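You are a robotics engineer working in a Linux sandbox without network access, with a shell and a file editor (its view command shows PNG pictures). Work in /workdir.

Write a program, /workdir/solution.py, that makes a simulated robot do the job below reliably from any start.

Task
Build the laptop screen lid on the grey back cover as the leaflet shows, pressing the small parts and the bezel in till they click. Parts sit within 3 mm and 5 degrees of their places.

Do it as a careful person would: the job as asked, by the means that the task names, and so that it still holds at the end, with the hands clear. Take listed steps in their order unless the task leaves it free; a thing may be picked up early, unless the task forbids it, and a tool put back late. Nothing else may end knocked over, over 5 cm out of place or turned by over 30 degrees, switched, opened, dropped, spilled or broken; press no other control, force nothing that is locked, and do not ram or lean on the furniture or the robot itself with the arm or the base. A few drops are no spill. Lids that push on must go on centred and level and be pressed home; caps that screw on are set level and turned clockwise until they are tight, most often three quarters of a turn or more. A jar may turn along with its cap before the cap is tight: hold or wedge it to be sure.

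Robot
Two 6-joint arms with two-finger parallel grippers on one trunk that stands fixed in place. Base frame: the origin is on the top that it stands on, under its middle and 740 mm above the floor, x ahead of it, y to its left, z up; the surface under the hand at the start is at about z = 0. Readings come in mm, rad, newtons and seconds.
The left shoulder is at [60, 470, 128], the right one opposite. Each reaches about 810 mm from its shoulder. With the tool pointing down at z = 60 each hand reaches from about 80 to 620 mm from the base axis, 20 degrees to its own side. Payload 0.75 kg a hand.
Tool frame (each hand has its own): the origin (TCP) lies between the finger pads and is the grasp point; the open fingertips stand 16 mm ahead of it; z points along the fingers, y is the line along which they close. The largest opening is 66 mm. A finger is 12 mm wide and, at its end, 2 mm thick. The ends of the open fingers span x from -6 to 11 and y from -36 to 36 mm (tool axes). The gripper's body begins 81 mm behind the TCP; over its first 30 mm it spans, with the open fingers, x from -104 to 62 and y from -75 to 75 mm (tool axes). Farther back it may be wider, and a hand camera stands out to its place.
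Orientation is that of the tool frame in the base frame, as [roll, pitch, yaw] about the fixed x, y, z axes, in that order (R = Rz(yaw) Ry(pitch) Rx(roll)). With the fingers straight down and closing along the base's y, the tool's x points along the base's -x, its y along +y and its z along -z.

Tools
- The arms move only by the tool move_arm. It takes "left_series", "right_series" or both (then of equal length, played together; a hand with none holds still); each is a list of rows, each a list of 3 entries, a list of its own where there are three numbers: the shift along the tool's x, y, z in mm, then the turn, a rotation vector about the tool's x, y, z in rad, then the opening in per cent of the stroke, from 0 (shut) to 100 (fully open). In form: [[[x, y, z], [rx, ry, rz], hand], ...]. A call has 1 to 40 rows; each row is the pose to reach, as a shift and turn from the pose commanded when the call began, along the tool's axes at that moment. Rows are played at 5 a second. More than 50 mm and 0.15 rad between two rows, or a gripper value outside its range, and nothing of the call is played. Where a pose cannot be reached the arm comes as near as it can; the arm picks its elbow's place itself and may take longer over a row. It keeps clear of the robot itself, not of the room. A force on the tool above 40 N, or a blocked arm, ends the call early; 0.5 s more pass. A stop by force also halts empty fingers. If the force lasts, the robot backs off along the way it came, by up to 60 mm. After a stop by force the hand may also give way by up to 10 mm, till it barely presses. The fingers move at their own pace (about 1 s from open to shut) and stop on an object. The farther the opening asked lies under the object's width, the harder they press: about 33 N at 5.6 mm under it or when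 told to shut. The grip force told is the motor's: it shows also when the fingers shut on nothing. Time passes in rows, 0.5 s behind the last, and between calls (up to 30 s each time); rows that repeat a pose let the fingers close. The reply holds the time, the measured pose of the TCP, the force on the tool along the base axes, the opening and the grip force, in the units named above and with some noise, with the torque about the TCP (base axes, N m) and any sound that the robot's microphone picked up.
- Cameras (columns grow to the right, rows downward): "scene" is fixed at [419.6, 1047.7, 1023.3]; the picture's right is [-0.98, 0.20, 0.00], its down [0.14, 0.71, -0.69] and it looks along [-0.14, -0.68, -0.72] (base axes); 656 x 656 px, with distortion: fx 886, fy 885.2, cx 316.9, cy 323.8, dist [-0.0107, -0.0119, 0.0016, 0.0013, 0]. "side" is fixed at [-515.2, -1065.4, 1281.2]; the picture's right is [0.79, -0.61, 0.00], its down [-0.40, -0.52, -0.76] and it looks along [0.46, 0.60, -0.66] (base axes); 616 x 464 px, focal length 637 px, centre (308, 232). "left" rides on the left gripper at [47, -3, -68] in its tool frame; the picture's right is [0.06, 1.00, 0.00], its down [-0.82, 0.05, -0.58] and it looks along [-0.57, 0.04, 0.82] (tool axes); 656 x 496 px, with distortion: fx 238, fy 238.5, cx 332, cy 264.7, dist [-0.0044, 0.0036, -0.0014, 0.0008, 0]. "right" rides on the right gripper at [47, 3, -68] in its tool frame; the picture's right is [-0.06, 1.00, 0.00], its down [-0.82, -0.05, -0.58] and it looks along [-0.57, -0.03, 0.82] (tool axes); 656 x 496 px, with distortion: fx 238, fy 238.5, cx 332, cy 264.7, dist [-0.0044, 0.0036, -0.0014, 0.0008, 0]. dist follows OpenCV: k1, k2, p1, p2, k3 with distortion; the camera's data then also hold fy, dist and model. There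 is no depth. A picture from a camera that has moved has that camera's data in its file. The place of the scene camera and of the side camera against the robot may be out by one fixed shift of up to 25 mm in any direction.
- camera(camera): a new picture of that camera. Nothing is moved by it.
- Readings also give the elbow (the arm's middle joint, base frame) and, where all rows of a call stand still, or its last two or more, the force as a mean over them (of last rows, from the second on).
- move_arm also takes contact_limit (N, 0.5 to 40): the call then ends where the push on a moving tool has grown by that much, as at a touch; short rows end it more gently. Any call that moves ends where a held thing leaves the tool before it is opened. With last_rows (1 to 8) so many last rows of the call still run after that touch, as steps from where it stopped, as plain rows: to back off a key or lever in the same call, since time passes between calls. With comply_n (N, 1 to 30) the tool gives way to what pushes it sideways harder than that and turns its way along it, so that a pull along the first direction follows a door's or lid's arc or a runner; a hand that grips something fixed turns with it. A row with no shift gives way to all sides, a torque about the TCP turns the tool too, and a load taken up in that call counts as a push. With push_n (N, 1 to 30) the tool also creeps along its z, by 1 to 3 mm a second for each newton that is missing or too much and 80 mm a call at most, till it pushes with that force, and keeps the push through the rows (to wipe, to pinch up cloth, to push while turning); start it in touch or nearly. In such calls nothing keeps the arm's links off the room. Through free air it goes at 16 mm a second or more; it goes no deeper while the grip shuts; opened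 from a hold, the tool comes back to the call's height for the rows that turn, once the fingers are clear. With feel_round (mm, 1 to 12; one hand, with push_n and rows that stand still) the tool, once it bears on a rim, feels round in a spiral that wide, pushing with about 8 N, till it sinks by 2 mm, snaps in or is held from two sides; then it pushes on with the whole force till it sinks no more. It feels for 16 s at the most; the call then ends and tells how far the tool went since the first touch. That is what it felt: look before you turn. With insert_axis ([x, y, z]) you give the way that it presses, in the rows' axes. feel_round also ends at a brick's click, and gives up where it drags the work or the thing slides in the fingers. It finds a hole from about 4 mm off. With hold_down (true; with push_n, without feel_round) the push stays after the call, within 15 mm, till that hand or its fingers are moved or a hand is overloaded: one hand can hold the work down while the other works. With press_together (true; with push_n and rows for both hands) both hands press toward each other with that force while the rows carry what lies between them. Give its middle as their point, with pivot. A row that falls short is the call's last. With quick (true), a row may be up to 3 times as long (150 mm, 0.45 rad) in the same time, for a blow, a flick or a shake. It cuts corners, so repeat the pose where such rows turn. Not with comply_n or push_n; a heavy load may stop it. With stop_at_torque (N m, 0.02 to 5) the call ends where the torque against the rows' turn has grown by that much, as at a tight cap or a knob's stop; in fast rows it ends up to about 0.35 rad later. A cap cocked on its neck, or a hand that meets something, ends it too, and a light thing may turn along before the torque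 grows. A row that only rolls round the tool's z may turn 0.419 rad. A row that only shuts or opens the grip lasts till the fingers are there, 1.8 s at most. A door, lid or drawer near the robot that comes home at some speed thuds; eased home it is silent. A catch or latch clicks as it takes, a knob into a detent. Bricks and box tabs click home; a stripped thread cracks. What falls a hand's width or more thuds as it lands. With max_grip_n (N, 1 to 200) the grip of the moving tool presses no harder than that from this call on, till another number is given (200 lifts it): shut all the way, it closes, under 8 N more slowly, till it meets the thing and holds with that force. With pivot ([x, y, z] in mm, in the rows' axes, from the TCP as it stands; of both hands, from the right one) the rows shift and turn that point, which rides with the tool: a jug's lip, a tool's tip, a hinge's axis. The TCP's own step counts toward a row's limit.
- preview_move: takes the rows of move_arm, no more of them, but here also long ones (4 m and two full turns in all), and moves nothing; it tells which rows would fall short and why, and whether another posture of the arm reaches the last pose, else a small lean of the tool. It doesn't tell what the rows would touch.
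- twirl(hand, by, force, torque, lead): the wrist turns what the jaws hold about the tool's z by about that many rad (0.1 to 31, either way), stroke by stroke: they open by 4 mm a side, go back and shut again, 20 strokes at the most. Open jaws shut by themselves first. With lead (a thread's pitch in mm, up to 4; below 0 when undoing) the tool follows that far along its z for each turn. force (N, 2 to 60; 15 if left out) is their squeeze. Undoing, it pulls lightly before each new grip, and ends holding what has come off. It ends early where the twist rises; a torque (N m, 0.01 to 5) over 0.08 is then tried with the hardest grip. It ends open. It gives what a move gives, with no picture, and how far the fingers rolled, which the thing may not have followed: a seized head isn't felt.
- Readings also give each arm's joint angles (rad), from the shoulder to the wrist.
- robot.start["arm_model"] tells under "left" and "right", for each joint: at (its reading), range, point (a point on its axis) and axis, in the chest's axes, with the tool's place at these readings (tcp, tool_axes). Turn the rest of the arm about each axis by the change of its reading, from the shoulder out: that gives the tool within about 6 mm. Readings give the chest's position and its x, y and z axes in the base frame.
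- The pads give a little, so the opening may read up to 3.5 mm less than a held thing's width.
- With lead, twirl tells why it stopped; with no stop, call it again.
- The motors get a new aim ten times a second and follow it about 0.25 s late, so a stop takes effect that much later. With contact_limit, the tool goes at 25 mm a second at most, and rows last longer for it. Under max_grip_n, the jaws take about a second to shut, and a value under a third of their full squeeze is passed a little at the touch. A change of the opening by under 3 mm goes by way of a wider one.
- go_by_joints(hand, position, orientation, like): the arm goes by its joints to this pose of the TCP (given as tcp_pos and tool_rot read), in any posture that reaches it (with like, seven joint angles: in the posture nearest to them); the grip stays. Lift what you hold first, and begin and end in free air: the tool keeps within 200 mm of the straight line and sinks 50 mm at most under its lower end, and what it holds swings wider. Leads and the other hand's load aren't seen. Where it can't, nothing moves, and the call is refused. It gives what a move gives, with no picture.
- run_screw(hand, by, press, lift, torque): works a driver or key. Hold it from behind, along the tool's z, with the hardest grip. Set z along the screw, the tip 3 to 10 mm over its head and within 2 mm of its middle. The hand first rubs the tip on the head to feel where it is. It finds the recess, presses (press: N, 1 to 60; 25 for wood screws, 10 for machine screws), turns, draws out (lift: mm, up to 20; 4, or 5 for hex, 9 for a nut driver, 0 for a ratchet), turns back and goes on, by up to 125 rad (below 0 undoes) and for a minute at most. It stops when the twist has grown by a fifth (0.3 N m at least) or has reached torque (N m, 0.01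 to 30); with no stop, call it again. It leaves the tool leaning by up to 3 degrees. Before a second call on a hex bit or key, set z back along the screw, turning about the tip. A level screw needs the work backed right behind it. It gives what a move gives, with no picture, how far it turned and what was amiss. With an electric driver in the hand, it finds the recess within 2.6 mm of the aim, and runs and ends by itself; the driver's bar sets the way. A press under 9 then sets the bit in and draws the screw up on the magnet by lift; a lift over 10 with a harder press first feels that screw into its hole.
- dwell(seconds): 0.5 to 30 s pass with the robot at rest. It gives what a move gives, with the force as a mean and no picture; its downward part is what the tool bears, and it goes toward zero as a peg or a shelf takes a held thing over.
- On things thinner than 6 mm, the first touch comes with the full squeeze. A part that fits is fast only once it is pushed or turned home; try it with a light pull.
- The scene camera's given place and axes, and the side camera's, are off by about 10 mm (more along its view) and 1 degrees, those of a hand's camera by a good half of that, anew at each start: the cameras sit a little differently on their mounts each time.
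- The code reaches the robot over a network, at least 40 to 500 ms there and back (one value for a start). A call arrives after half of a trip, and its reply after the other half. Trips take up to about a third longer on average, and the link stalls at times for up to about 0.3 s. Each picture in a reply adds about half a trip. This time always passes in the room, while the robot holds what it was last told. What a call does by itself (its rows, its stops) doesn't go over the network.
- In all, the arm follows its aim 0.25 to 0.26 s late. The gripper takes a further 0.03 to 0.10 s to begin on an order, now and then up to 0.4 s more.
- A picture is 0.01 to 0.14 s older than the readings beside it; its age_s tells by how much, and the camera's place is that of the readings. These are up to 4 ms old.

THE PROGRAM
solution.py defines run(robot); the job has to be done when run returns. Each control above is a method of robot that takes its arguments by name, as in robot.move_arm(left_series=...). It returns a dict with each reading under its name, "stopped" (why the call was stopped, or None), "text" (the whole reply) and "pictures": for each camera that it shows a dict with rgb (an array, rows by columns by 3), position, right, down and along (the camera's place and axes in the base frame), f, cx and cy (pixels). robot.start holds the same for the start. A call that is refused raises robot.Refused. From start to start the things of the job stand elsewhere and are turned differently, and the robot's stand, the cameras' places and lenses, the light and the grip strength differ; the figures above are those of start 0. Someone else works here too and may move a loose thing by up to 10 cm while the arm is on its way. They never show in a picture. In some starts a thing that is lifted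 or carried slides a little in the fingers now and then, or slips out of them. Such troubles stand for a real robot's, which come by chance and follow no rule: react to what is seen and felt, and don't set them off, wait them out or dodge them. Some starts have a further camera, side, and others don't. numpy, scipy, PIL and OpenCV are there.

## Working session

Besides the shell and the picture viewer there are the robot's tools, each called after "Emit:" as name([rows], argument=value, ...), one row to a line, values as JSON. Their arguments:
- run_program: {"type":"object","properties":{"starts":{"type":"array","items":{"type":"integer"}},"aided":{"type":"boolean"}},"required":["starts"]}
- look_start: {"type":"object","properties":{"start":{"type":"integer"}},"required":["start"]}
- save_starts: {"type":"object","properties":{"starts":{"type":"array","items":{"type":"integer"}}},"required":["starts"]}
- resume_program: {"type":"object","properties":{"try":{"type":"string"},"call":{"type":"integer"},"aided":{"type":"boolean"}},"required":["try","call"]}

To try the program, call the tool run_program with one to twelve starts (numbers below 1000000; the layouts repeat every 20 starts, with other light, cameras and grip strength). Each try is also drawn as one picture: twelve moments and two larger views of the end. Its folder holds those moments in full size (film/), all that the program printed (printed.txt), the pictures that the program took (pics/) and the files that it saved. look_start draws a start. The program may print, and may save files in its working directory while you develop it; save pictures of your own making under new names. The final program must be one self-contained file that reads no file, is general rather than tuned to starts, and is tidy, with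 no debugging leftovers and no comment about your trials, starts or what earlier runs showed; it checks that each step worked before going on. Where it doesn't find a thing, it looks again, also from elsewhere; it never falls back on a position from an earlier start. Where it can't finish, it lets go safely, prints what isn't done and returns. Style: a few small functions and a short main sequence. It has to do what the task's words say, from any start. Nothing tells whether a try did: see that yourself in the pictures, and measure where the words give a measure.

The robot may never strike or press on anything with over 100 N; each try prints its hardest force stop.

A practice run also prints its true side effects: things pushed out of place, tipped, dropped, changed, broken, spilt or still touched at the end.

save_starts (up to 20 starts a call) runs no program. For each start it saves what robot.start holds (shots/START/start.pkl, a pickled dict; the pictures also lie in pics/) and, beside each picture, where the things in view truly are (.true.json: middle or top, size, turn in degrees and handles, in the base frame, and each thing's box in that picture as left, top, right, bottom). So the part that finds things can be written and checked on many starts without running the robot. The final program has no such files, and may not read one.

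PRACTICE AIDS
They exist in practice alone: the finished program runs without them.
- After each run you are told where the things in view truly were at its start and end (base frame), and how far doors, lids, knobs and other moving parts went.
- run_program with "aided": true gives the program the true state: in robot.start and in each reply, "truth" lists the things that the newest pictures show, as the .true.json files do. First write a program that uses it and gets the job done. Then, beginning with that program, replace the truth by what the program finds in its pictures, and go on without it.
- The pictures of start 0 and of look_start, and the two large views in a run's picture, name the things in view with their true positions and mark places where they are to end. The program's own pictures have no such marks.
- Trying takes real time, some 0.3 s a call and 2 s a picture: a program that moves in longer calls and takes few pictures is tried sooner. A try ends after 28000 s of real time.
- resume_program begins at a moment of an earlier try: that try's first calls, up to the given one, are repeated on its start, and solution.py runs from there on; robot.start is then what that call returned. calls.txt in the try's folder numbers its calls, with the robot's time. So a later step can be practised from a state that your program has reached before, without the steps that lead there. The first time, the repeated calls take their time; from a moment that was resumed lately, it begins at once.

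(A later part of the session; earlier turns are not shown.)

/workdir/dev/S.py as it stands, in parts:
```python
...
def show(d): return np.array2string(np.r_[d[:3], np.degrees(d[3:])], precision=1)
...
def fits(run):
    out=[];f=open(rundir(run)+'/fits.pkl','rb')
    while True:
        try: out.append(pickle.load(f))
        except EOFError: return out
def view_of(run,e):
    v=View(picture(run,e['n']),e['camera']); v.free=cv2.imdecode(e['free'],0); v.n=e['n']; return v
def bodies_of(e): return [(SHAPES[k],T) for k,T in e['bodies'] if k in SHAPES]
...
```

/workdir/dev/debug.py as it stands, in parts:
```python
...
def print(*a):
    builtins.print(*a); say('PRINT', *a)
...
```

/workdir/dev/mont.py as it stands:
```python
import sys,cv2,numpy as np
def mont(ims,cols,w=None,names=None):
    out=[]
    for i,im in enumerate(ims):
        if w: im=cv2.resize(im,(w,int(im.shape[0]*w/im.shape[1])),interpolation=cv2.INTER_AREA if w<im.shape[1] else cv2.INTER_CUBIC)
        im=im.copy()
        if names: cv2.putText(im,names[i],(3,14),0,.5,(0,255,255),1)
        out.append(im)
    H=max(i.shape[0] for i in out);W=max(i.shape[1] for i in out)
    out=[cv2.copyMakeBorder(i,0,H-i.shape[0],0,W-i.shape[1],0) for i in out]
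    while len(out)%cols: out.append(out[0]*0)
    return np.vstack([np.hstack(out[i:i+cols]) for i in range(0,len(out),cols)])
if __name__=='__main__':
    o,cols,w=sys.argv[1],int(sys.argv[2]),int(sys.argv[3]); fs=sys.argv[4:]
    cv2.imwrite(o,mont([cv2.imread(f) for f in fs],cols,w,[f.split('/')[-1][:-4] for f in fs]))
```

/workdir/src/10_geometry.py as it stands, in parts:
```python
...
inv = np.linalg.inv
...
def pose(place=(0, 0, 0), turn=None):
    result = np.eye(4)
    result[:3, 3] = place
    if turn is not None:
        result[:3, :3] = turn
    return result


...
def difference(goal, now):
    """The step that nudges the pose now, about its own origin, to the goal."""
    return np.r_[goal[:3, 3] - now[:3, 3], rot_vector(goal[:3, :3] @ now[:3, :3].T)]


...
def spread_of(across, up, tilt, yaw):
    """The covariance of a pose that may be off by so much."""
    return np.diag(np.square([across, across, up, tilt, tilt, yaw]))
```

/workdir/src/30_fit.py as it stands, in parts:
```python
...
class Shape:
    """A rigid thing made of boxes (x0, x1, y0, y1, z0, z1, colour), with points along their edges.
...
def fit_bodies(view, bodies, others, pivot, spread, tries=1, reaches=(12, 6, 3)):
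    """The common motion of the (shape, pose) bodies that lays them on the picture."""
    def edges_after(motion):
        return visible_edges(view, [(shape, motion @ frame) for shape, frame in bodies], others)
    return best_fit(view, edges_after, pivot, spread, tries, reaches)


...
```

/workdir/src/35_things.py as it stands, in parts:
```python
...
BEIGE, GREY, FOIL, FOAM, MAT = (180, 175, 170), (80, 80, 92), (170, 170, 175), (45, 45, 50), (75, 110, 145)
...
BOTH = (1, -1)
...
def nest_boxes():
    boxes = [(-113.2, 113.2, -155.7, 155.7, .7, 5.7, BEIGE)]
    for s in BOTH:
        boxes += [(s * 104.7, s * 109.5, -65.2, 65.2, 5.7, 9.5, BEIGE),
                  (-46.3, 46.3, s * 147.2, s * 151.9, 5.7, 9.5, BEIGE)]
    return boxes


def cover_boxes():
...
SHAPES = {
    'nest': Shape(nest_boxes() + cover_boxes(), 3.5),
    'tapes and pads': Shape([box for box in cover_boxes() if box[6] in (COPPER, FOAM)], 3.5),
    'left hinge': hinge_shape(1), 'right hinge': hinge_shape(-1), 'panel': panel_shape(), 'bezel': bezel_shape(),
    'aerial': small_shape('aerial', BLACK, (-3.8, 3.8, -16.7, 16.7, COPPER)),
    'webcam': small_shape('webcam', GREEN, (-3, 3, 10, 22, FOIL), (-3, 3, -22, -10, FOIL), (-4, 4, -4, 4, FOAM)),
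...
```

```bash
cd /workdir && cat src/80_handling.py src/90_job.py
```

```text
# ---------------------------------------------------------------- picking, putting and pressing

# How a kind is put in: the height over its seat where it first touches, the forces with which it is
# pressed in the grip, one after the other till it snaps, and those for the shut fingertips if it has not.
Seating = collections.namedtuple('Seating', 'touch forces pokes')
SEATINGS = collections.defaultdict(lambda: Seating(1.5, (3, 6), (0, 3, 6, 10)), {
    'left hinge': Seating(6, (1.5,), (0, 3, 6, 10)), 'right hinge': Seating(6, (1.5,), (0, 3, 6, 10)),
    'panel': Seating(2.5, (3,), ()), 'bezel': Seating(2, (3,), (3, 7, 10, 13)),
    'cap': Seating(5.5, (2, 4), (0, 2, 4, 7)), 'bumper': Seating(4.2, (3,), (0, 3, 6, 10))})
LINE_UP = 6.  # how far over its first touch a thing is lined up


class Hold:
    """A thing between the fingers of an arm."""

    def __init__(self, move, thing):
        self.move, self.thing, self.origin = move, thing, thing.pose
        self.arm, self.grasp, self.width = move.arm, move.grasp, move.width
        grip = inv(self.arm.tips()) @ thing.pose
        # the closing fingers centre the thing and square it up
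        held = grip @ move.grasp
        squaring = np.cross(held[:3, 1], [0, 1, 0]) * (thing.kind not in LARGE)
        self.grip = nudge(np.r_[0, -held[1, 3], 0, squaring], held[:3, 3]) @ grip

    def follow(self):
        self.thing.pose = self.arm.tips() @ self.grip

    def is_empty(self):
        return self.arm.width < max(self.width - 3.5, .35)

    def check(self):
        if self.is_empty() or self.arm.width > self.width + 2.5:
            raise Trouble(f'the {self.thing.kind} is not in the fingers as it should be')

    def fit(self, bench, views, give, tries):
        """The score and the grip that the views show, if the thing may have moved by so much along the tips' axes."""
        self.follow()
        tips = self.arm.tips()
        axes = np.kron(np.eye(2), tips[:3, :3]) * give
        self.thing.spread = spread_of(.05, .05, .001, .001)
        self.thing.loosen(axes @ axes.T, tips[:3, 3])
        scores = [self.thing.measure(view, bench.bodies(), tries).score for view in views]
        return scores[0], inv(tips) @ self.thing.pose

    def measure(self, bench, views, may_have_slid=True):
        """Sees in the views how the thing sits in the fingers now."""
        self.check()
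        if self.thing.kind in SMALL_PARTS:  # too small to tell its tilt
            give, slide = [.8, .3, .15, .003, .003, .012], [4, .3, .15, .003, .003, .012]
        elif self.thing.kind in LARGE:
            give, slide = [1.5, .5, .5, .03, .03, .012], [6, 1, 2, .08, .1, .025]
        else:
            give, slide = [1, .3, .3, .012, .03, .015], [3, .5, 1, .03, .1, .03]
        options = [self.fit(bench, views, give, 3)]
        if may_have_slid and options[0][0] < .6:
            score, grip = self.fit(bench, views, slide, 12)
            options.append((score - .17, grip))
        self.grip = max(options, key=lambda option: option[0])[1]
        self.follow()
        #> note_truth(bench, self.thing)


def find_again(bench, arm, thing):
    """Finds the thing from where the hand hovers now. It may have been moved since it was last seen."""
    view, before = bench.look(arm), thing.pose
    bench.check_large(view)
    if thing.kind not in LARGE:
        bench.notice([view])
        recognised, thing.spread = thing.pose is not before, spread_of(4, .2, .004, .05)
        if thing in bench.loose and thing.measure(view, bench.bodies(), 4).score < .4 and not recognised:
            bench.forget(thing)
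    if thing not in bench.loose:
        raise Trouble(f'the {thing.kind} is not where it was seen')


def pick(bench, thing, move):
    """Grips the thing that the hand hovers over, and lifts it."""
    arm, tolerance = move.arm, np.array([1, 1, .7, .02, .02, .02])
    arm.opening = min(move.width + 2 * ROOM, WIDEST)
    arm.glide(pose(UP * 3) @ thing.pose @ move.grasp, .3)
    arm.settle(thing.pose @ move.grasp, 2 * tolerance, 3)
    thing.spread = spread_of(2, .5, .006, .02) if thing.kind in LARGE else spread_of(2, .2, .004, .05)
    thing.measure(bench.look(arm), bench.bodies())
    arm.settle(thing.pose @ move.grasp, tolerance, 6)
    #> say('at grasp', show(difference(thing.pose @ move.grasp, arm.tips())), 'bias', arm.bias * 1e3)
    if not arm.settle(thing.pose @ move.grasp, 2.3 * tolerance, 3):
        raise Trouble(f'the fingers did not get down beside the {thing.kind}')
    bench.hold = Hold(move, thing)
    arm.grip(0)
    #> say('width', arm.width)
    bench.hold.check()
    arm.glide(pose(UP * 28) @ arm.tips(), .2)
    bench.hold.measure(bench, [bench.look(arm)])


def carry_over(bench, goal, height):
    hold = bench.hold
    bench.travel(hold.arm, pose(UP * height) @ goal @ inv(hold.grip), .45 if hold.thing.kind in LARGE else .8)
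    hold.check()


def let_go(bench):
    """Takes the push off, opens the fingers a little and lifts them clear."""
    arm = bench.hold.arm
    arm.relax()
    bench.hold.follow()
    arm.grip(arm.width + 12)
    bench.hold = None
    arm.glide(pose(UP * 32) @ arm.tips(), .3)


def lower(bench, goal, forces):
    """Lets the held thing down to the goal, and presses harder and harder till it snaps."""
    hold, snaps = bench.hold, bench.snaps()
    depth = (hold.arm.tips() @ hold.grip @ hold.grasp)[2, 3] - (goal @ hold.grasp)[2, 3]
    for force in forces:
        hold.arm.press(max(depth, 0), force)
        #> say('press', force, show(difference(hold.arm.tips() @ hold.grip, goal)), hold.arm.reply[hold.arm.side + '_force'], hold.arm.width)
        depth = 0
        if bench.snaps() > snaps:
            break


def put_down(bench, goal):
    """Sets the held thing down anywhere on the bench."""
    hold = bench.hold
    carry_over(bench, goal, 25)
    hold.arm.glide(pose(UP * 7) @ goal @ inv(hold.grip), .25)
    lower(bench, goal, (0, 2))
    let_go(bench)
    hold.thing.spread = spread_of(3, 3, .03, .03)
    if hold.thing.kind in LARGE:
        bench.check_large(bench.look(hold.arm))


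def side_view_pose(bench, arm):
    """A pose from which the free hand sees its own end of the lid."""
    turn = bench.nest.pose[:3, :3] @ rot_z(-arm.sign * np.pi / 2) @ rot_y(rad(-25))
    eye = carry(bench.nest.pose, (0, arm.sign * 135, 10)) + turn @ rot_y(rad(-15)) @ UP * 190
    return pose(eye - turn @ arm.mount[:3, 3], turn)


def look_at_seat(bench):
    """Views of the held thing over the lid. A large one is seen from both hands."""
    arm = bench.hold.arm
    return [bench.look(each, True) for each in [arm] + [bench.other(arm)] * (bench.hold.thing.kind in LARGE)]


def line_up(bench, goal):
    """Brings the held thing just over its seat, by nudging and looking in turn."""
    hold, kind = bench.hold, bench.hold.thing.kind
    arm, touch = hold.arm, pose(UP * SEATINGS[kind].touch) @ goal
    tolerance = np.array([.7, .7, 2, .014, .014, .005] if kind in LARGE else [.7, .7, 2.3, .03, .03, .02])
    hold.measure(bench, look_at_seat(bench))
    if not arm.reaches(goal @ inv(hold.grip)):
        raise Trouble(f'the {kind} has turned in the fingers')
    arm.glide(pose(UP * (LINE_UP + 1)) @ touch @ inv(hold.grip), .3)
    for number in range(6):
        arm.settle(touch, .8 * tolerance, 6, LINE_UP, hold.grip)
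        views = look_at_seat(bench)
        if kind not in SMALL_PARTS:  # so near its seat, a small part's edges can't be told from the seat's
            hold.measure(bench, views, False)
        #> say('miss', show(difference(touch, hold.thing.pose))); kind in SMALL_PARTS and note_truth(bench, hold.thing)
        if arm.settle(touch, tolerance * (1.1 + number / 5), 0, LINE_UP, hold.grip):
            return
    raise Trouble(f'the {kind} could not be lined up')


def touch_down(bench, goal):
    """Sets the held thing on its seat. If it lands beside it, it is lifted and lined up anew."""
    hold, snaps = bench.hold, bench.snaps()
    for number in range(4):
        carry_over(bench, goal, 25)
        if hold.thing.kind in LARGE and number == 0:
            helper = bench.other(hold.arm)
            helper.opening = WIDEST
            bench.travel(helper, side_view_pose(bench, helper))
        line_up(bench, goal)
        lower(bench, goal, (0,))
        views = look_at_seat(bench)
        if hold.thing.kind not in SMALL_PARTS:
            hold.measure(bench, views, False)
        miss = difference(hold.thing.pose, goal)
        #> say('TOUCH', hold.thing.kind, show(miss)); hold.thing.kind in SMALL_PARTS and note_truth(bench, hold.thing)
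        if bench.snaps() > snaps or abs(miss[:2]).max() < (1.2 if hold.thing.kind in SMALL_PARTS else 1.6) + .2 * number:
            return
        hold.arm.glide(pose(UP * 3) @ hold.arm.tips(), .2)
        if bench.snaps() > snaps:
            return lower(bench, goal, (0,))
    raise Trouble(f'the {hold.thing.kind} does not go into its seat')


def press_on(bench, point, forces):
    """Presses on a point of the lid with the shut fingertips, harder and harder till something snaps."""
    options = []
    for arm, yaw, lean in itertools.product(bench.arms, np.arange(4) * np.pi / 2, (0, .2, -.2, .4, -.4)):
        tips = pose(point, bench.nest.pose[:3, :3] @ rot_z(yaw) @ rot_y(lean)) @ pose((-5 * np.sign(lean), 0, 0))
        cost = reach_cost(arm, tips) + 5 * abs(lean) + norm(arm.joints_for(tips) - arm.joints) / 2
        options.append((cost + crowding_cost(bench, arm, tips, 0, bench.scenery), arm, tips))
    _, arm, tips = min(options, key=lambda option: option[0])
    arm.opening, snaps = 0, bench.snaps()
    bench.go(arm, pose(UP * 18) @ tips)
    bench.look(arm)
    arm.settle(tips, [1, 1, 3, .04, .04, .06], 6, 10)
    depth = arm.tips()[2, 3] - tips[2, 3]
    for force in forces:
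        arm.press(max(depth, 0), force)
        #> say('poke', carry(inv(bench.nest.pose), point), force, show(difference(arm.tips(), tips)), arm.reply[arm.side + '_force'])
        depth = 0
        if bench.snaps() > snaps:
            break
    arm.relax()
    arm.glide(pose(UP * 28) @ arm.tips())


def back_off(bench):
    """After a trouble: sets down what is still held, and takes the hands up from the work."""
    hold = bench.hold
    bench.failed, bench.move = bench.failed + [bench.move] * bool(bench.move), None
    if hold:
        hold.follow()
        if hold.is_empty():
            bench.forget(hold.thing)
            bench.hold, bench.astray = None, hold.thing.kind
        elif norm(hold.thing.place - hold.origin[:3, 3]) > 8:
            put_down(bench, hold.origin)
        else:
            let_go(bench)
    for arm in bench.arms:
        if arm.tips()[2, 3] < 40:
            arm.glide(pose(UP * 35) @ arm.tips())


def attempt(bench, action, *arguments):
    """Carries out an action, and backs off if it runs into trouble. Tells whether it went through."""
    for number in range(5):
        try:
            back_off(bench) if number else action(bench, *arguments)
            return number == 0
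        except Trouble as trouble:
            print(trouble)
    raise Trouble('the hands cannot be got clear')
# ---------------------------------------------------------------- the job

ORDER = ('left hinge', 'right hinge', 'aerial', 'aerial', 'microphone', 'webcam', 'catch', 'clip', 'clip',
         'panel', 'bezel', 'cap', 'cap', 'bumper', 'bumper')
SEATS = {'left hinge': [(-89.3, 112, FLOOR)], 'right hinge': [(-89.3, -112, FLOOR)],
         'panel': [(3, 0, FLOOR + 3)], 'bezel': [(0, 0, FLOOR + .1)],
         **{kind: part[3] for kind, part in SMALL_PARTS.items()}}


def approach(bench, thing, goals):
    """Plans the thing's move, hovers over it and plans again with what is seen from there."""
    move = plan_move(bench, thing, goals)
    for _ in range(3):
        if not move or thing_on_top(bench, thing, move):
            break
        #> say('== move', thing.kind, move.arm.side, round(move.cost, 1), 'grasp', showp(move.grasp), 'from', showp(thing.pose), 'to', showp(move.goal))
        bench.move, move.arm.opening = move, min(move.width + 26, WIDEST)
        bench.go(move.arm, pose(UP * HOVER) @ thing.pose @ move.grasp)
        find_again(bench, move.arm, thing)
        hovering, move = move.arm, plan_move(bench, thing, goals, [move.arm])
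        if move and norm(difference(pose(UP * HOVER) @ thing.pose @ move.grasp, hovering.tips()) * [1, 1, 1, 50, 50, 50]) < 30:
            break
    return move


def set_aside(bench, thing, goals):
    move = approach(bench, thing, goals)
    if not move:
        raise Trouble(f'the {thing.kind} cannot be set aside')
    pick(bench, thing, move)
    put_down(bench, move.goal)


def clear_away(bench, large, points):
    """Moves the loose panel to a bare place beside the work, or shifts the bezel till the points are uncovered."""
    was = large.place
    first_place, _ = bench.covered.setdefault(large.kind, (was, large.points(30)))
    if large.kind == 'bezel':
        goals = spots_aside(bench, large, np.r_[first_place[:2], 8], 105, [(group, 12 / len(points)) for group in points])
    else:
        arm = min(bench.arms, key=lambda arm: arm.sign * sum(bezel.place[1] for bezel in bench.sightings('bezel')))
        centre = bench.nest.place + [0, arm.sign * 560, 0]
        tops = [TopView(view_from_above(bench, centre + [x, 0, 0], 300), 5, 1.5, []) for x in (-110, 90)]
        clutter = np.unique(np.vstack([top.places[top.clutter()] for top in tops]) // 15, axis=0) * 15 + 7.5
        clutter = clutter[large.gaps(clutter) > 20]
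        strange = np.unique(clutter[~bench.holds_place(clutter)] // 30, axis=0) * 30
        bench.strange = np.c_[strange + [15, 15, 45], np.full(len(strange), 20)]
        goals = spots_aside(bench, large, centre, 120, [(clutter, 10)])
    set_aside(bench, large, goals)
    bench.clues.append(was)


def find(bench, kind):
    """The clearest sighting of a kind. If there is none it looks again, also under the panel and the bezel."""
    follow_clues(bench, kind, ORDER[len(bench.built):].count(kind))
    for cover_up, roll in (('panel', .9), ('bezel', -.9)):
        for large in bench.sightings(cover_up):
            first_place, points = bench.covered.get(cover_up, (large.place, large.points(30)))
            points = points[large.gaps(points) < 5]
            bench.covered[cover_up] = first_place, points
            if len(points) > 3 and not bench.sightings(kind):
                clear_away(bench, large, points[:, None])
                follow_clues(bench, kind)
        look_everywhere(bench, kind, roll)
    if not bench.sightings(kind):
        raise Trouble(f'no {kind} was found')
    return bench.sightings(kind)[0]


def free_seats(bench, kind):
    """The (pose, cost) goals that are still open to a kind; small parts go in either way round."""
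    seats = [bench.nest.pose @ pose(seat) for seat in SEATS[kind]]
    return [(seat @ flat(0, 0, 0, yaw), 0) for seat in seats for yaw in ((0, np.pi) if kind in SMALL_PARTS else (0,))
            if not any(thing.kind == kind and norm(thing.place - seat[:3, 3]) < 20 for thing in bench.built)]


def sits_in(bench, arm, thing, goal):
    """Looks whether the hinge, panel or bezel, just let go, lies in its seat."""
    view = bench.look(arm, True)
    thing.pose, thing.spread = goal, spread_of(2, 2.5, .02, .02)
    score = thing.measure(view, bench.bodies(), 8).score
    miss = difference(thing.pose, goal)
    #> say('SITS', thing.kind, round(score, 2), show(miss)); note_truth(bench, thing)
    return score > .4 and norm(miss[:2]) < 2.5 and miss[2] < 4.5 and abs(miss[5]) < rad(3)


def pressing_points(thing):
    """The points of a thing that are pressed, one after the other, till it clicks."""
    if thing.kind == 'bezel':
        return [(-86, 0, 9), (89, 30, 9), (0, 137, 9), (0, -137, 9)]
    if thing.kind in SMALL_PARTS:
        _, length, height = thing.shape.size
        return [(0, y, height) for y in ([0, length / 4, -length / 4] if length > 20 else [0, 0])]
    return [(0, 0, 1.7)] * 2


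def seat(bench, goal):
    """Puts the held thing into its seat, presses it home and checks that it is. All but the panel click."""
    arm, thing, seating, snaps = bench.hold.arm, bench.hold.thing, SEATINGS[bench.hold.thing.kind], bench.snaps()
    touch_down(bench, goal)
    if bench.snaps() <= snaps:
        lower(bench, goal, seating.forces)
    let_go(bench)
    bench.astray = thing.kind
    if bench.snaps() <= snaps and thing.kind not in SMALL_PARTS and not sits_in(bench, arm, thing, goal):
        raise Trouble(f'the {thing.kind} does not sit in its seat')
    points = pressing_points(thing)
    while bench.snaps() <= snaps and thing.kind != 'panel':
        if not points:
            raise Trouble(f'the {thing.kind} did not click')
        press_on(bench, carry(goal, points.pop(0)), seating.pokes)
        #> note_truth(bench, thing)
    thing.pose = goal
    bench.loose.remove(thing)
    bench.built.append(thing)


def work_on(bench, kind):
    """One step toward fitting a thing of that kind: clears the way, hands it across, or fits it."""
    for large in bench.sightings(*LARGE):
        if large.kind != kind and bench.nest.gaps(large.points(200)).min() < 15:
            return clear_away(bench, large, [bench.nest.points()])
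    thing = find(bench, kind)
    move = approach(bench, thing, free_seats(bench, kind))
    large = thing_on_top(bench, thing, move)
    if large:
        clear_away(bench, large, [thing.points()])
    elif move:
        pick(bench, thing, move)
        seat(bench, move.goal)
    else:
        between_arms = np.r_[bench.nest.place[0] - 170, 0, 0]
        set_aside(bench, thing, spots_aside(bench, thing, between_arms, 70, []))


def fit(bench, kind):
    """Fits one thing of that kind, starting afresh after each trouble. Tells whether it is in."""
    count, bench.astray, bench.failed = len(bench.built), None, []
    for _ in range(9):
        attempt(bench, work_on, kind)
        if len(bench.built) > count:
            return True
    return False


def withdraw(bench):
    for arm in bench.arms:
        bench.park(arm)


def run(robot):
    #> robot = Logged(robot)
    bench = Bench(robot)
    #> DBG.bench = bench
    try:
        #> if not restore(bench): \
        get_to_know(bench)
        for kind in ORDER[len(bench.built):]:
            #> say('=====', kind); checkpoint(bench)
            if not fit(bench, kind):
                break
        attempt(bench, withdraw)
    except (Trouble, robot.Refused) as trouble:
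        print(trouble)
    #> except Exception as e: say(traceback.format_exc()); print('CRASH', repr(e))
    if len(bench.built) < len(ORDER):
        print('not fitted:', ', '.join(ORDER[len(bench.built):]))
    #> finish(bench)
```

```bash
cd /workdir && cat dev/debug.py dev/S.py dev/ed.py dev/f.sh dev/k.sh dev/lidtest.py; ls; ls runs 2>/dev/null | tail -20
```

```text
# ================================================================ development only
import pickle, time, traceback, os, sys, builtins
np.set_printoptions(suppress=True, precision=1, linewidth=200)
DBG = type('D', (), dict(out=None, calls=0, t=0., pic=0, truth={}, n=0, t0=time.time(), log=[]))
def say(*a):
    if DBG.out is None: DBG.out = open('out.txt', 'w')
    builtins.print(f'[{DBG.calls} {DBG.t:.0f}s]', *a, file=DBG.out, flush=True)
def print(*a):
    builtins.print(*a); say('PRINT', *a)
def show(d): return np.array2string(np.r_[d[:3], np.degrees(d[3:])], precision=1)
def showp(T): return show(np.r_[T[:3, 3], Rotation.from_matrix(T[:3, :3]).as_euler('xyz')])
class Logged:
    def __init__(s, r):
        s.r = r; s.start = r.start; s.Refused = r.Refused; s.note(r.start)
    def note(s, o):
        if o.get('truth'):
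            for n in {t['name'] for t in o['truth']}:
                new = [t for t in o['truth'] if t['name'] == n]
                DBG.truth[n] = new + [t for t in DBG.truth.get(n, []) if all(norm(np.subtract(t['centre'], u['centre'])) > 3 for u in new)]
            DBG.last = o['truth']
    def __getattr__(s, name):
        def call(**kw):
            o = getattr(s.r, name)(**kw); DBG.calls += 1; DBG.t = o.get('t', DBG.t); s.note(o)
            if name == 'camera': DBG.pic = DBG.calls; o['pictures'][kw['camera']]['n'] = DBG.calls
            extra = [l for l in o['text'].split('\n') if l and not l.startswith(('t:', 'left_', 'right_', 'chest ', 'left joints allow', 'right joints allow', 'stops so far'))]
            if extra and name != 'camera': say('  TEXT', ' | '.join(extra)[:400])
            return o
        return call
_view_init = View.__init__
def _vi(self, picture, camera): _view_init(self, picture, camera); self.n = picture.get('n', 0)
View.__init__ = _vi
def keep(label, view, bodies, **more):
    names = {id(s): k for k, s in SHAPES.items()}
    with open('fits.pkl', 'ab') as f:
        pickle.dump(dict(label=label, n=view.n, camera=view.camera.copy(), free=cv2.imencode('.png', view.free)[1], bodies=[(names.get(id(s)), T) for s, T in bodies], **more), f)
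TRUE = {'aerial': 'copper aerial', 'microphone': 'pink microphone', 'webcam': 'green webcam board', 'catch': 'gold lid catch', 'clip': 'white wire clip', 'cap': 'hinge cap', 'bumper': 'red bumper',
        'left hinge': 'left lid hinge', 'right hinge': 'right lid hinge', 'panel': 'new display panel', 'bezel': 'new black bezel', 'cover': 'grey back cover'}
def tpose(kind, t):
    T = flat(*t['centre'][:2], t['foot_top_z'][0], rad(t['yaw'] + 90))
    return T @ pose((-35, -4 if 'left' in kind else 4, 0)) if 'hinge' in kind else T
def true_cover():
    if not hasattr(DBG, 'cover') and TRUE['cover'] in DBG.truth: DBG.cover = flat(*DBG.truth[TRUE['cover']][0]['centre'][:2], 0)
    return getattr(DBG, 'cover', None)
def rel(T): return inv(DBG.bench.nest.pose) @ T if DBG.bench.nest else T
def note_measure(thing, view, fit, before):
    if fit.support > 0:
        say(' see', thing.kind, view.n, f'{fit.score:.2f}/{fit.support:.0f}', show(difference(fit.motion @ before, before)), showp(rel(thing.pose))); keep(thing.kind, view, [(thing.shape, fit.motion @ before)])
def note_fix(bench, arm, view, fit, tips):
    if fit.support > 0:
        say(' fix', arm.side, view.n, f'{fit.score:.2f}/{fit.support:.0f}', show(difference(inv(fit.motion) @ tips, tips)))
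        keep('fix', view, [(t.shape, fit.motion @ t.pose) for t in [bench.nest] + bench.built], joints=arm.joints, side=arm.side, others=[(t.kind, t.pose) for t in bench.loose])
def note_truth(bench, thing):
    if true_cover() is None: return
    L = [(inv(true_cover()) @ tpose(thing.kind, t), t) for t in DBG.last if t['name'] == TRUE[thing.kind]]
    if L:
        T, t = min(L, key=lambda e: norm((e[0] - rel(thing.pose))[:3, 3]))
        say(' TRUE', thing.kind, showp(T), 'tilt', t['tilt'], t['foot_top_z'], 'est-true', (rel(thing.pose) - T)[:3, 3], 'cover', [np.subtract(u['centre'][:2], DBG.cover[:2, 3]) for u in DBG.last if u['name'] == TRUE['cover']])
def note_loose(bench, views):
    def err(t):
        if true_cover() is None or t.kind not in TRUE: return ''
        return '~%.0f' % min([norm((inv(true_cover()) @ tpose(t.kind, u) - rel(t.pose))[:2, 3]) for u in DBG.truth.get(TRUE[t.kind], [])], default=-1)
    say('loose', [v.n for v in views][:3], '; '.join(f'{t.kind} {rel(t.pose)[0, 3]:.0f},{rel(t.pose)[1, 3]:.0f} {t.clarity:.1f}{err(t)}' for t in sorted(bench.loose, key=lambda t: t.kind)))
    for v in views: keep('loose', v, [tuple(t) for t in bench.loose + bench.scenery])
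def checkpoint(bench):
    th = lambda L: [(t.kind, t.pose, t.spread, t.clarity) for t in L]
    with open('check.pkl', 'ab') as f:
        pickle.dump(dict(call=DBG.calls, t=DBG.t, cover=true_cover(), nest=bench.nest.pose, loose=th(bench.loose), built=th(bench.built), scenery=th(bench.scenery),
                         rest={k: v for k, v in vars(bench).items() if k not in ('arms', 'nest', 'hold', 'loose', 'built', 'scenery', 'failed', 'move')},
                         arms=[dict({k: v for k, v in vars(a).items() if k in ('local', 'bias', 'opening', 'commanded', 'mount', 'tool', 'joints', 'width')}, errors=a.calibration.errors, samples=a.calibration.samples) for a in bench.arms]), f)
CHECK = None
def restore(bench):
    if CHECK is None or bench.arms[0].robot.start['t'] < 1: return False
    import base64, zlib
    c = min(pickle.loads(zlib.decompress(base64.b64decode(CHECK))), key=lambda c: abs(c['t'] - bench.arms[0].robot.start['t'])); say('restored', c['call'], c['t'], bench.arms[0].robot.start['t'])
    DBG.calls = c['call']
    if c['cover'] is not None: DBG.cover = c['cover']
    bench.nest = Thing('nest', c['nest'])
    for k in ('loose', 'built', 'scenery'): setattr(bench, k, [Thing(*t) for t in c[k]])
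    bench.sounds.clear(); bench.sounds.update(c['rest'].pop('sounds')); vars(bench).update(c['rest'])
    for a, d in zip(bench.arms, c['arms']):
        say('pose now - then', show(difference(a.tool, d['tool'])))
        a.calibration.errors, a.calibration.samples = d.pop('errors'), d.pop('samples'); [d.pop(k) for k in ('tool', 'joints')]; vars(a).update(d)
    return True
def finish(bench):
    pickle.dump(DBG.log, open('settle.pkl', 'wb'))
    say('END', dict(bench.sounds), 'real', round(time.time() - DBG.t0), 'cpu', round(time.process_time()))
import glob,pickle,json,sys,time,os
for _f in sorted(glob.glob('/workdir/src/*.py')): exec(compile(open(_f).read(),_f,'exec'))
sys.path.insert(0,'/workdir/dev')
from mont import mont
np.set_printoptions(suppress=True,precision=1,linewidth=200)
def show(d): return np.array2string(np.r_[d[:3], np.degrees(d[3:])], precision=1)
def showp(T): return show(np.r_[T[:3, 3], Rotation.from_matrix(T[:3, :3]).as_euler('xyz')])
def wr(n,im): cv2.imwrite(f'/workdir/view/{n}.png',np.ascontiguousarray(im[:,:,::-1]))
def rundir(r): return glob.glob(f'/workdir/runs/{r}')[0]
def picture(run,n):
    cams=[int(l.split()[0]) for l in open(rundir(run)+'/calls.txt') if l.strip().endswith('camera')]
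    fs=sorted((f for f in glob.glob(f'{rundir(run)}/pics/*.png') if not os.path.basename(f).startswith('000')),key=lambda f:int(os.path.basename(f).split('_')[0]))
    assert len(fs)<=len(cams),(len(fs),len(cams))
    f=fs[cams.index(n)]; p=json.load(open(f[:-4]+'.json')); p['rgb']=cv2.imread(f)[:,:,::-1].copy(); return p
def fits(run):
    out=[];f=open(rundir(run)+'/fits.pkl','rb')
    while True:
        try: out.append(pickle.load(f))
        except EOFError: return out
def view_of(run,e):
    v=View(picture(run,e['n']),e['camera']); v.free=cv2.imdecode(e['free'],0); v.n=e['n']; return v
def bodies_of(e): return [(SHAPES[k],T) for k,T in e['bodies'] if k in SHAPES]
def overlay(v,bodies,others=(),k=2,im=None,col=(0,255,0)):
    P,D,W,w,_=visible_edges(v,bodies,others)
    if im is None: im=cv2.resize(v.rgb,None,fx=k,fy=k,interpolation=cv2.INTER_CUBIC)
    if not len(P): return im
    u,n,_=v.edge_normals(P,D)
    o,st=edge_candidates(v,u,n,W,3);j=(st*np.exp(-o*o/4)).argmax(1)
    for i,a in enumerate(u):
        p=(a*k+(k-1)/2); good=st[i,j[i]]*np.exp(-.5*(o[i,j[i]]/1.2)**2)>.3
        if 0<=p[0]<im.shape[1]-1 and 0<=p[1]<im.shape[0]-1: im[int(round(p[1])),int(round(p[0]))]=col if good else (255,0,0)
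    return im
def bright(im,g=.7): return (255*(im/255.)**g).astype('u1')
import glob
def _f(f): return glob.glob(f'/workdir/src/{f}*')[0] if '/' not in f else f
def sub(f,a,b,n=1):
    f=_f(f); s=open(f).read(); assert s.count(a)>=1 and (n==0 or s.count(a)==1),(f,a,s.count(a)); open(f,'w').write(s.replace(a,b))
def between(f,a,b,new):
    f=_f(f); s=open(f).read(); i=s.index(a); j=s.index(b,i) if b else len(s); open(f,'w').write(s[:i]+new+s[j:])
#!/bin/bash
# f.sh RUN from_call to_call [extra exclude regex]
awk -v a=$2 -v b=$3 '{c=substr($1,2)+0; if (c>=a && c<=b) print}' /workdir/runs/$1/out.txt | grep -vE "${4:-NOTHING}" | sed -E 's/cover \[array\((.*)\)\]/\1/; s/cover \[\]//; s/ +/ /g; s/\[ /[/g; s/ \]/]/g; s/\. / /g; s/\.\]/]/g; s/ [0-9]+s\]/]/; s/\[0., 0\]$//; s/\(the readings are from after the stop\); the commanded pose is now the measured one//' | cut -c1-200
#!/bin/bash
# k.sh RUN kind nth ncalls [exclude]
a=$(grep "===== $2" runs/$1/out.txt | sed -n ${3}p | sed 's/\[//; s/ .*//'); dev/f.sh $1 $a $((a+$4)) "${5:-loose|fix|travel|large|see|miss|width|at grasp}" | cut -c1-${6:-140}
from S import *
run='017_start15';F=fits(run);ims=[]
for n in (313,319):
    e=next(e for e in F if e['n']==n and e['label']=='fix');v=view_of(run,e);B=bodies_of(e)
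    h=next(e for e in F if e['n']==n and e['label']!='fix');hb=[(SHAPES[h['bodies'][0][0]],e['camera']@inv(h['camera'])@h['bodies'][0][1])]
    O=hb+[(SHAPES['mat'],B[0][1])];piv=hb[0][1][:3,3]
    dice=np.random.default_rng(1);R=[]
    for i in range(30):
        M=pose(dice.normal(size=3)*[2,1,1]+[1.5,0,0]);f=fit_bodies(v,[(s,M@T) for s,T in B],O,piv,spread_of(2,1,.008,.008),1,(5,3))
        R.append((round(f.score,2),difference(f.motion@M@pose(piv),pose(piv)),f.motion@M))
    R.sort(key=lambda r:-r[0])
    for r in R[:12:2]: print(n,r[0],show(r[1]))
    for M in (np.eye(4),R[0][2]): ims.append(overlay(v,[(s,M@T) for s,T in B],O,3)[600:1100,600:1400])
wr('v',mont(ims,2,None,['']*4))
dev
pics
runs
shots
solution.py
src
start0
view
016_start10
016_start11
016_start12
016_start2
016_start4
016_start5
016_start7
016_start9
017_start0
017_start1
017_start10
017_start11
017_start12
017_start13
017_start15
017_start2
017_start4
017_start5
017_start7
017_start9
```

```bash
cd /workdir && cat dev/seated.py dev/v.py
```

```text
from S import *
def cases(kinds,batch='017',per=4):
    for d in sorted(glob.glob(f'/workdir/runs/{batch}_*')):
        run=os.path.basename(d);cnt=collections.Counter();last={}
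        for e in fits(run):
            if e['label']!='fix' or e['n']>640: continue
            B=bodies_of(e);names=[k for k,_ in e['bodies']];v=None
            for i,(k,T) in enumerate(e['bodies']):
                if k not in kinds or ('bezel' in names and k not in('cap','bumper')) or cnt[i]>=per or e['n']<last.get(i,0)+7: continue
                r=e['camera'][:3,3]-T[:3,3]
                if norm(r)>165 or r[2]<.7*norm(r): continue
                v=v or view_of(run,e)
                if v.shows(Thing(k,T).points()).mean()<.97: continue
                cnt[i]+=1;last[i]=e['n'];yield run,v,k,T,[b for j,b in enumerate(B) if j!=i]+[(SHAPES['mat'],B[0][1])]
if __name__=='__main__':
  for kind in sys.argv[1:]:
    R=[]
    for run,v,k,T,others in cases([kind]):
        a=Thing(k,T,spread_of(.8,.4,.01,.025));fa=a.measure(v,others,3,(6,3),0)
        b=Thing(k,T,spread_of(3,1,.04,.25));fb=b.measure(v,others,16,(12,6,3),0)
        R.append((run[9:],v.n,fa.score,fb.score,difference(a.pose,T),difference(b.pose,T)))
    q=lambda x:np.round(np.percentile(x,[0,5,50,95,100]),2).tolist()
    print(kind,len(R),'seat',q([r[2] for r in R]),'gain',q([r[3]-r[2] for r in R]),'yaw',q([np.degrees(r[5][5]) for r in R]),'xy',q([norm(r[5][:2]) for r in R]))
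    for r in R:
        if abs(r[5][5])>rad(5) or norm(r[5][:2])>2.5 or r[2]<.3: print('   ',r[0],r[1],round(r[2],2),round(r[3],2),show(r[5]))
"usage: v.py run cols scale crop(x0,y0,x1,y1|-) n n ... (negative n: no overlay)"
from S import *
run,cols,k,crop=sys.argv[1],int(sys.argv[2]),float(sys.argv[3]),sys.argv[4];F=fits(run);ims=[];names=[]
for n in map(int,sys.argv[5:]):
    im=bright(cv2.resize(picture(run,abs(n))['rgb'],None,fx=k,fy=k,interpolation=cv2.INTER_CUBIC));es=[e for e in F if e['n']==n]
    for e in es:
        b=bodies_of(e)
        if b: im=overlay(view_of(run,e),b,sum([bodies_of(o) for o in es if o['label']!=e['label']],[]),k,im,(0,255,255) if e['label']=='fix' else (0,255,0))
    if crop!='-': c=[int(int(a)*k) for a in crop.split(',')];im=im[c[1]:c[3],c[0]:c[2]]
    ims.append(im);names.append(f'{abs(n)} '+','.join(e['label'] for e in es))
wr('v',mont(ims,cols,None,names))
```

```bash
cd /workdir && cat > /tmp/t1.py <<'E'
import sys; sys.path.insert(0,'/workdir/dev')
from S import *
def shape2():
    gaps=[b for s in BOTH for b in ((s*102.5,s*104.7,-65.2,65.2,5.7,9.4,GREY),(-46.3,46.3,s*145,s*147.2,5.7,9.4,GREY))]
    return Shape(nest_boxes()+cover_boxes(),3.5,rounded=gaps)
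S2=shape2()
run='017_start15';F=fits(run)
for n in (313,319):
  for name,S in (('old',SHAPES['nest']),('new',S2)):
    e=next(e for e in F if e['n']==n and e['label']=='fix');v=view_of(run,e);B=bodies_of(e);B[0]=(S,B[0][1])
    h=next(e for e in F if e['n']==n and e['label']!='fix');hb=[(SHAPES[h['bodies'][0][0]],e['camera']@inv(h['camera'])@h['bodies'][0][1])]
    O=hb+[(SHAPES['mat'],B[0][1])];piv=hb[0][1][:3,3]
    dice=np.random.default_rng(1);R=[]
    for i in range(20):
        M=pose(dice.normal(size=3)*[2,1,1]+[1.5,0,0]);f=fit_bodies(v,[(s,M@T) for s,T in B],O,piv,spread_of(2,1,.008,.008),3,(12,6,3))
        R.append((round(f.score,2),difference(f.motion@M@pose(piv),pose(piv)),f.motion@M))
    R.sort(key=lambda r:-r[0])
    print(name,n,'mean',show(np.mean([r[1] for r in R],0)),'sd',show(np.std([r[1] for r in R],0)))
    for r in R[:20:5]: print('   ',r[0],show(r[1]))
E
OMP_NUM_THREADS=1 python3 /tmp/t1.py; dev/f.sh 017_start15 305 325 "loose|travel"
```

```text
old 313 mean [ 0.  -0.1 -0.1  0.1 -0.1  0. ] sd [0.  0.  0.2 0.  0.1 0. ]
    0.58 [-0.1 -0.1  0.2  0.1  0.   0. ]
    0.57 [-0.  -0.1  0.   0.1 -0.   0. ]
    0.57 [ 0.  -0.1  0.1  0.1  0.1  0. ]
    0.57 [ 0.  -0.2 -0.2  0.2 -0.1  0.1]
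new 313 mean [ 0.9  0.8 -1.1 -0.5  0.  -0.4] sd [0.  0.  0.1 0.  0.  0. ]
    0.83 [ 0.9  0.9 -1.1 -0.5  0.1 -0.4]
    0.83 [ 0.9  0.8 -1.1 -0.5  0.1 -0.4]
    0.82 [ 0.9  0.8 -1.2 -0.5  0.  -0.3]
    0.82 [ 0.9  0.8 -1.4 -0.4 -0.  -0.3]
old 319 mean [ 0.1 -0.1 -0.   0.  -0.1  0. ] sd [0.1 0.1 0.2 0.1 0.1 0. ]
    0.62 [-0.  -0.   0.2 -0.1  0.  -0. ]
    0.6 [ 0.  -0.   0.2 -0.1  0.   0. ]
    0.59 [ 0.1 -0.1  0.1 -0.  -0.   0. ]
    0.58 [ 0.1 -0.1 -0.1  0.1 -0.1  0.1]
new 319 mean [ 1.6  0.7 -2.1 -0.2  0.5 -0.1] sd [0.  0.  0.1 0.  0.  0. ]
    0.79 [ 1.6  0.7 -2.1 -0.2  0.5 -0.2]
    0.79 [ 1.6  0.7 -2.  -0.2  0.6 -0.2]
    0.79 [ 1.6  0.7 -2.  -0.3  0.6 -0.2]
    0.78 [ 1.6  0.7 -1.9 -0.3  0.6 -0.2]
[305] see right hinge 305 0.70/170 [-0.1 0.1 -0 -0 0 -0.7] [252 -292.4 -0.2 0 -0 176.6]
[307] see right hinge 307 0.65/161 [0.2 0 0 -0 0 -0.1] [252.2 -292.4 -0.2 0.1 -0 176.5]
[308] at grasp [0.3 -0.3 -0.5 -0.1 0.3 -0.1] bias [-0.4 -0.5 0.9 1.4 -2.4 -0.8]
[309] width 24.8
[311] see right hinge 311 0.78/122 [-0.8 0.3 -0.3 0.1 -0.1 -0.2] [251.8 -291.5 26 -0.4 0.2 176.4]
[311] TRUE right hinge [250.7 -290.8 26 0 0 177] tilt 0 [26.0, 35.0] est-true [1 -0.7 0] 
[313] fix right 313 0.55/168 [1.6 0.9 -1.1 -0.6 0.4 -0.4]
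[313] see right hinge 313 0.77/120 [0.1 0.1 0.2 0.2 -0.5 0.1] [-87.8 -111.2 33 -0.1 -0.3 0.1]
[313] TRUE right hinge [-90 -111 33 0 0 0] tilt 1 [33.0, 45.0] est-true [2.2 -0.2 -0] 
[317] fix right 317 0.60/160 [0.6 -0.3 -0.9 0.4 0.3 0.2]
[317] see right hinge 317 0.77/121 [-0.1 0 0.2 0.2 -0.3 0] [-87.5 -111.3 18.8 0.8 -0.5 0.5]
[317] TRUE right hinge [-90.1 -111.6 20 0 0 1] tilt 2 [20.0, 32.0] est-true [2.6 0.3 -1.2] 
[317] miss [-1.8 -0.7 -3.8 -0.8 0.5 -0.5]
[319] fix right 319 0.60/173 [0.3 -0.3 -0.1 0.2 0.1 0.1]
[319] see right hinge 319 0.81/127 [-0 -0 -0 0.2 0 -0] [-87.8 -110.7 20.1 1.2 -0.3 0]
[319] TRUE right hinge [-91 -111 21 0 0 0] tilt 1 [21.0, 34.0] est-true [3.2 0.3 -0.9] 
[319] miss [-1.4 -1.3 -5.1 -1.2 0.3 -0]
[320] press 0 [-0.7 -0.5 0.1 0.2 0.9 -0] [-1.6, -1.2, 3.3] 24.8
[321] fix right 321 0.52/120 [-0.8 0.5 1.2 -0.8 -0.4 -0.5]
[321] see right hinge 321 0.74/97 [0.8 -0.1 1.9 -0.2 -4.8 -0.3] [-90 -112.4 12.3 -0.8 -4.2 -0.8]
[321] TRUE right hinge [-93 -112 10 0 0 0] tilt 7 [10.0, 37.0] est-true [3 -0.4 2.3] 
[321] TOUCH right hinge [-0.7 -0.4 3.3 -0.7 -4.3 -0.8]
[322] press 1.5 [-0.4 -0.2 1.7 -0.8 -4.3 -0.9] [0.3, 0.1, 4.9] 24.8
```

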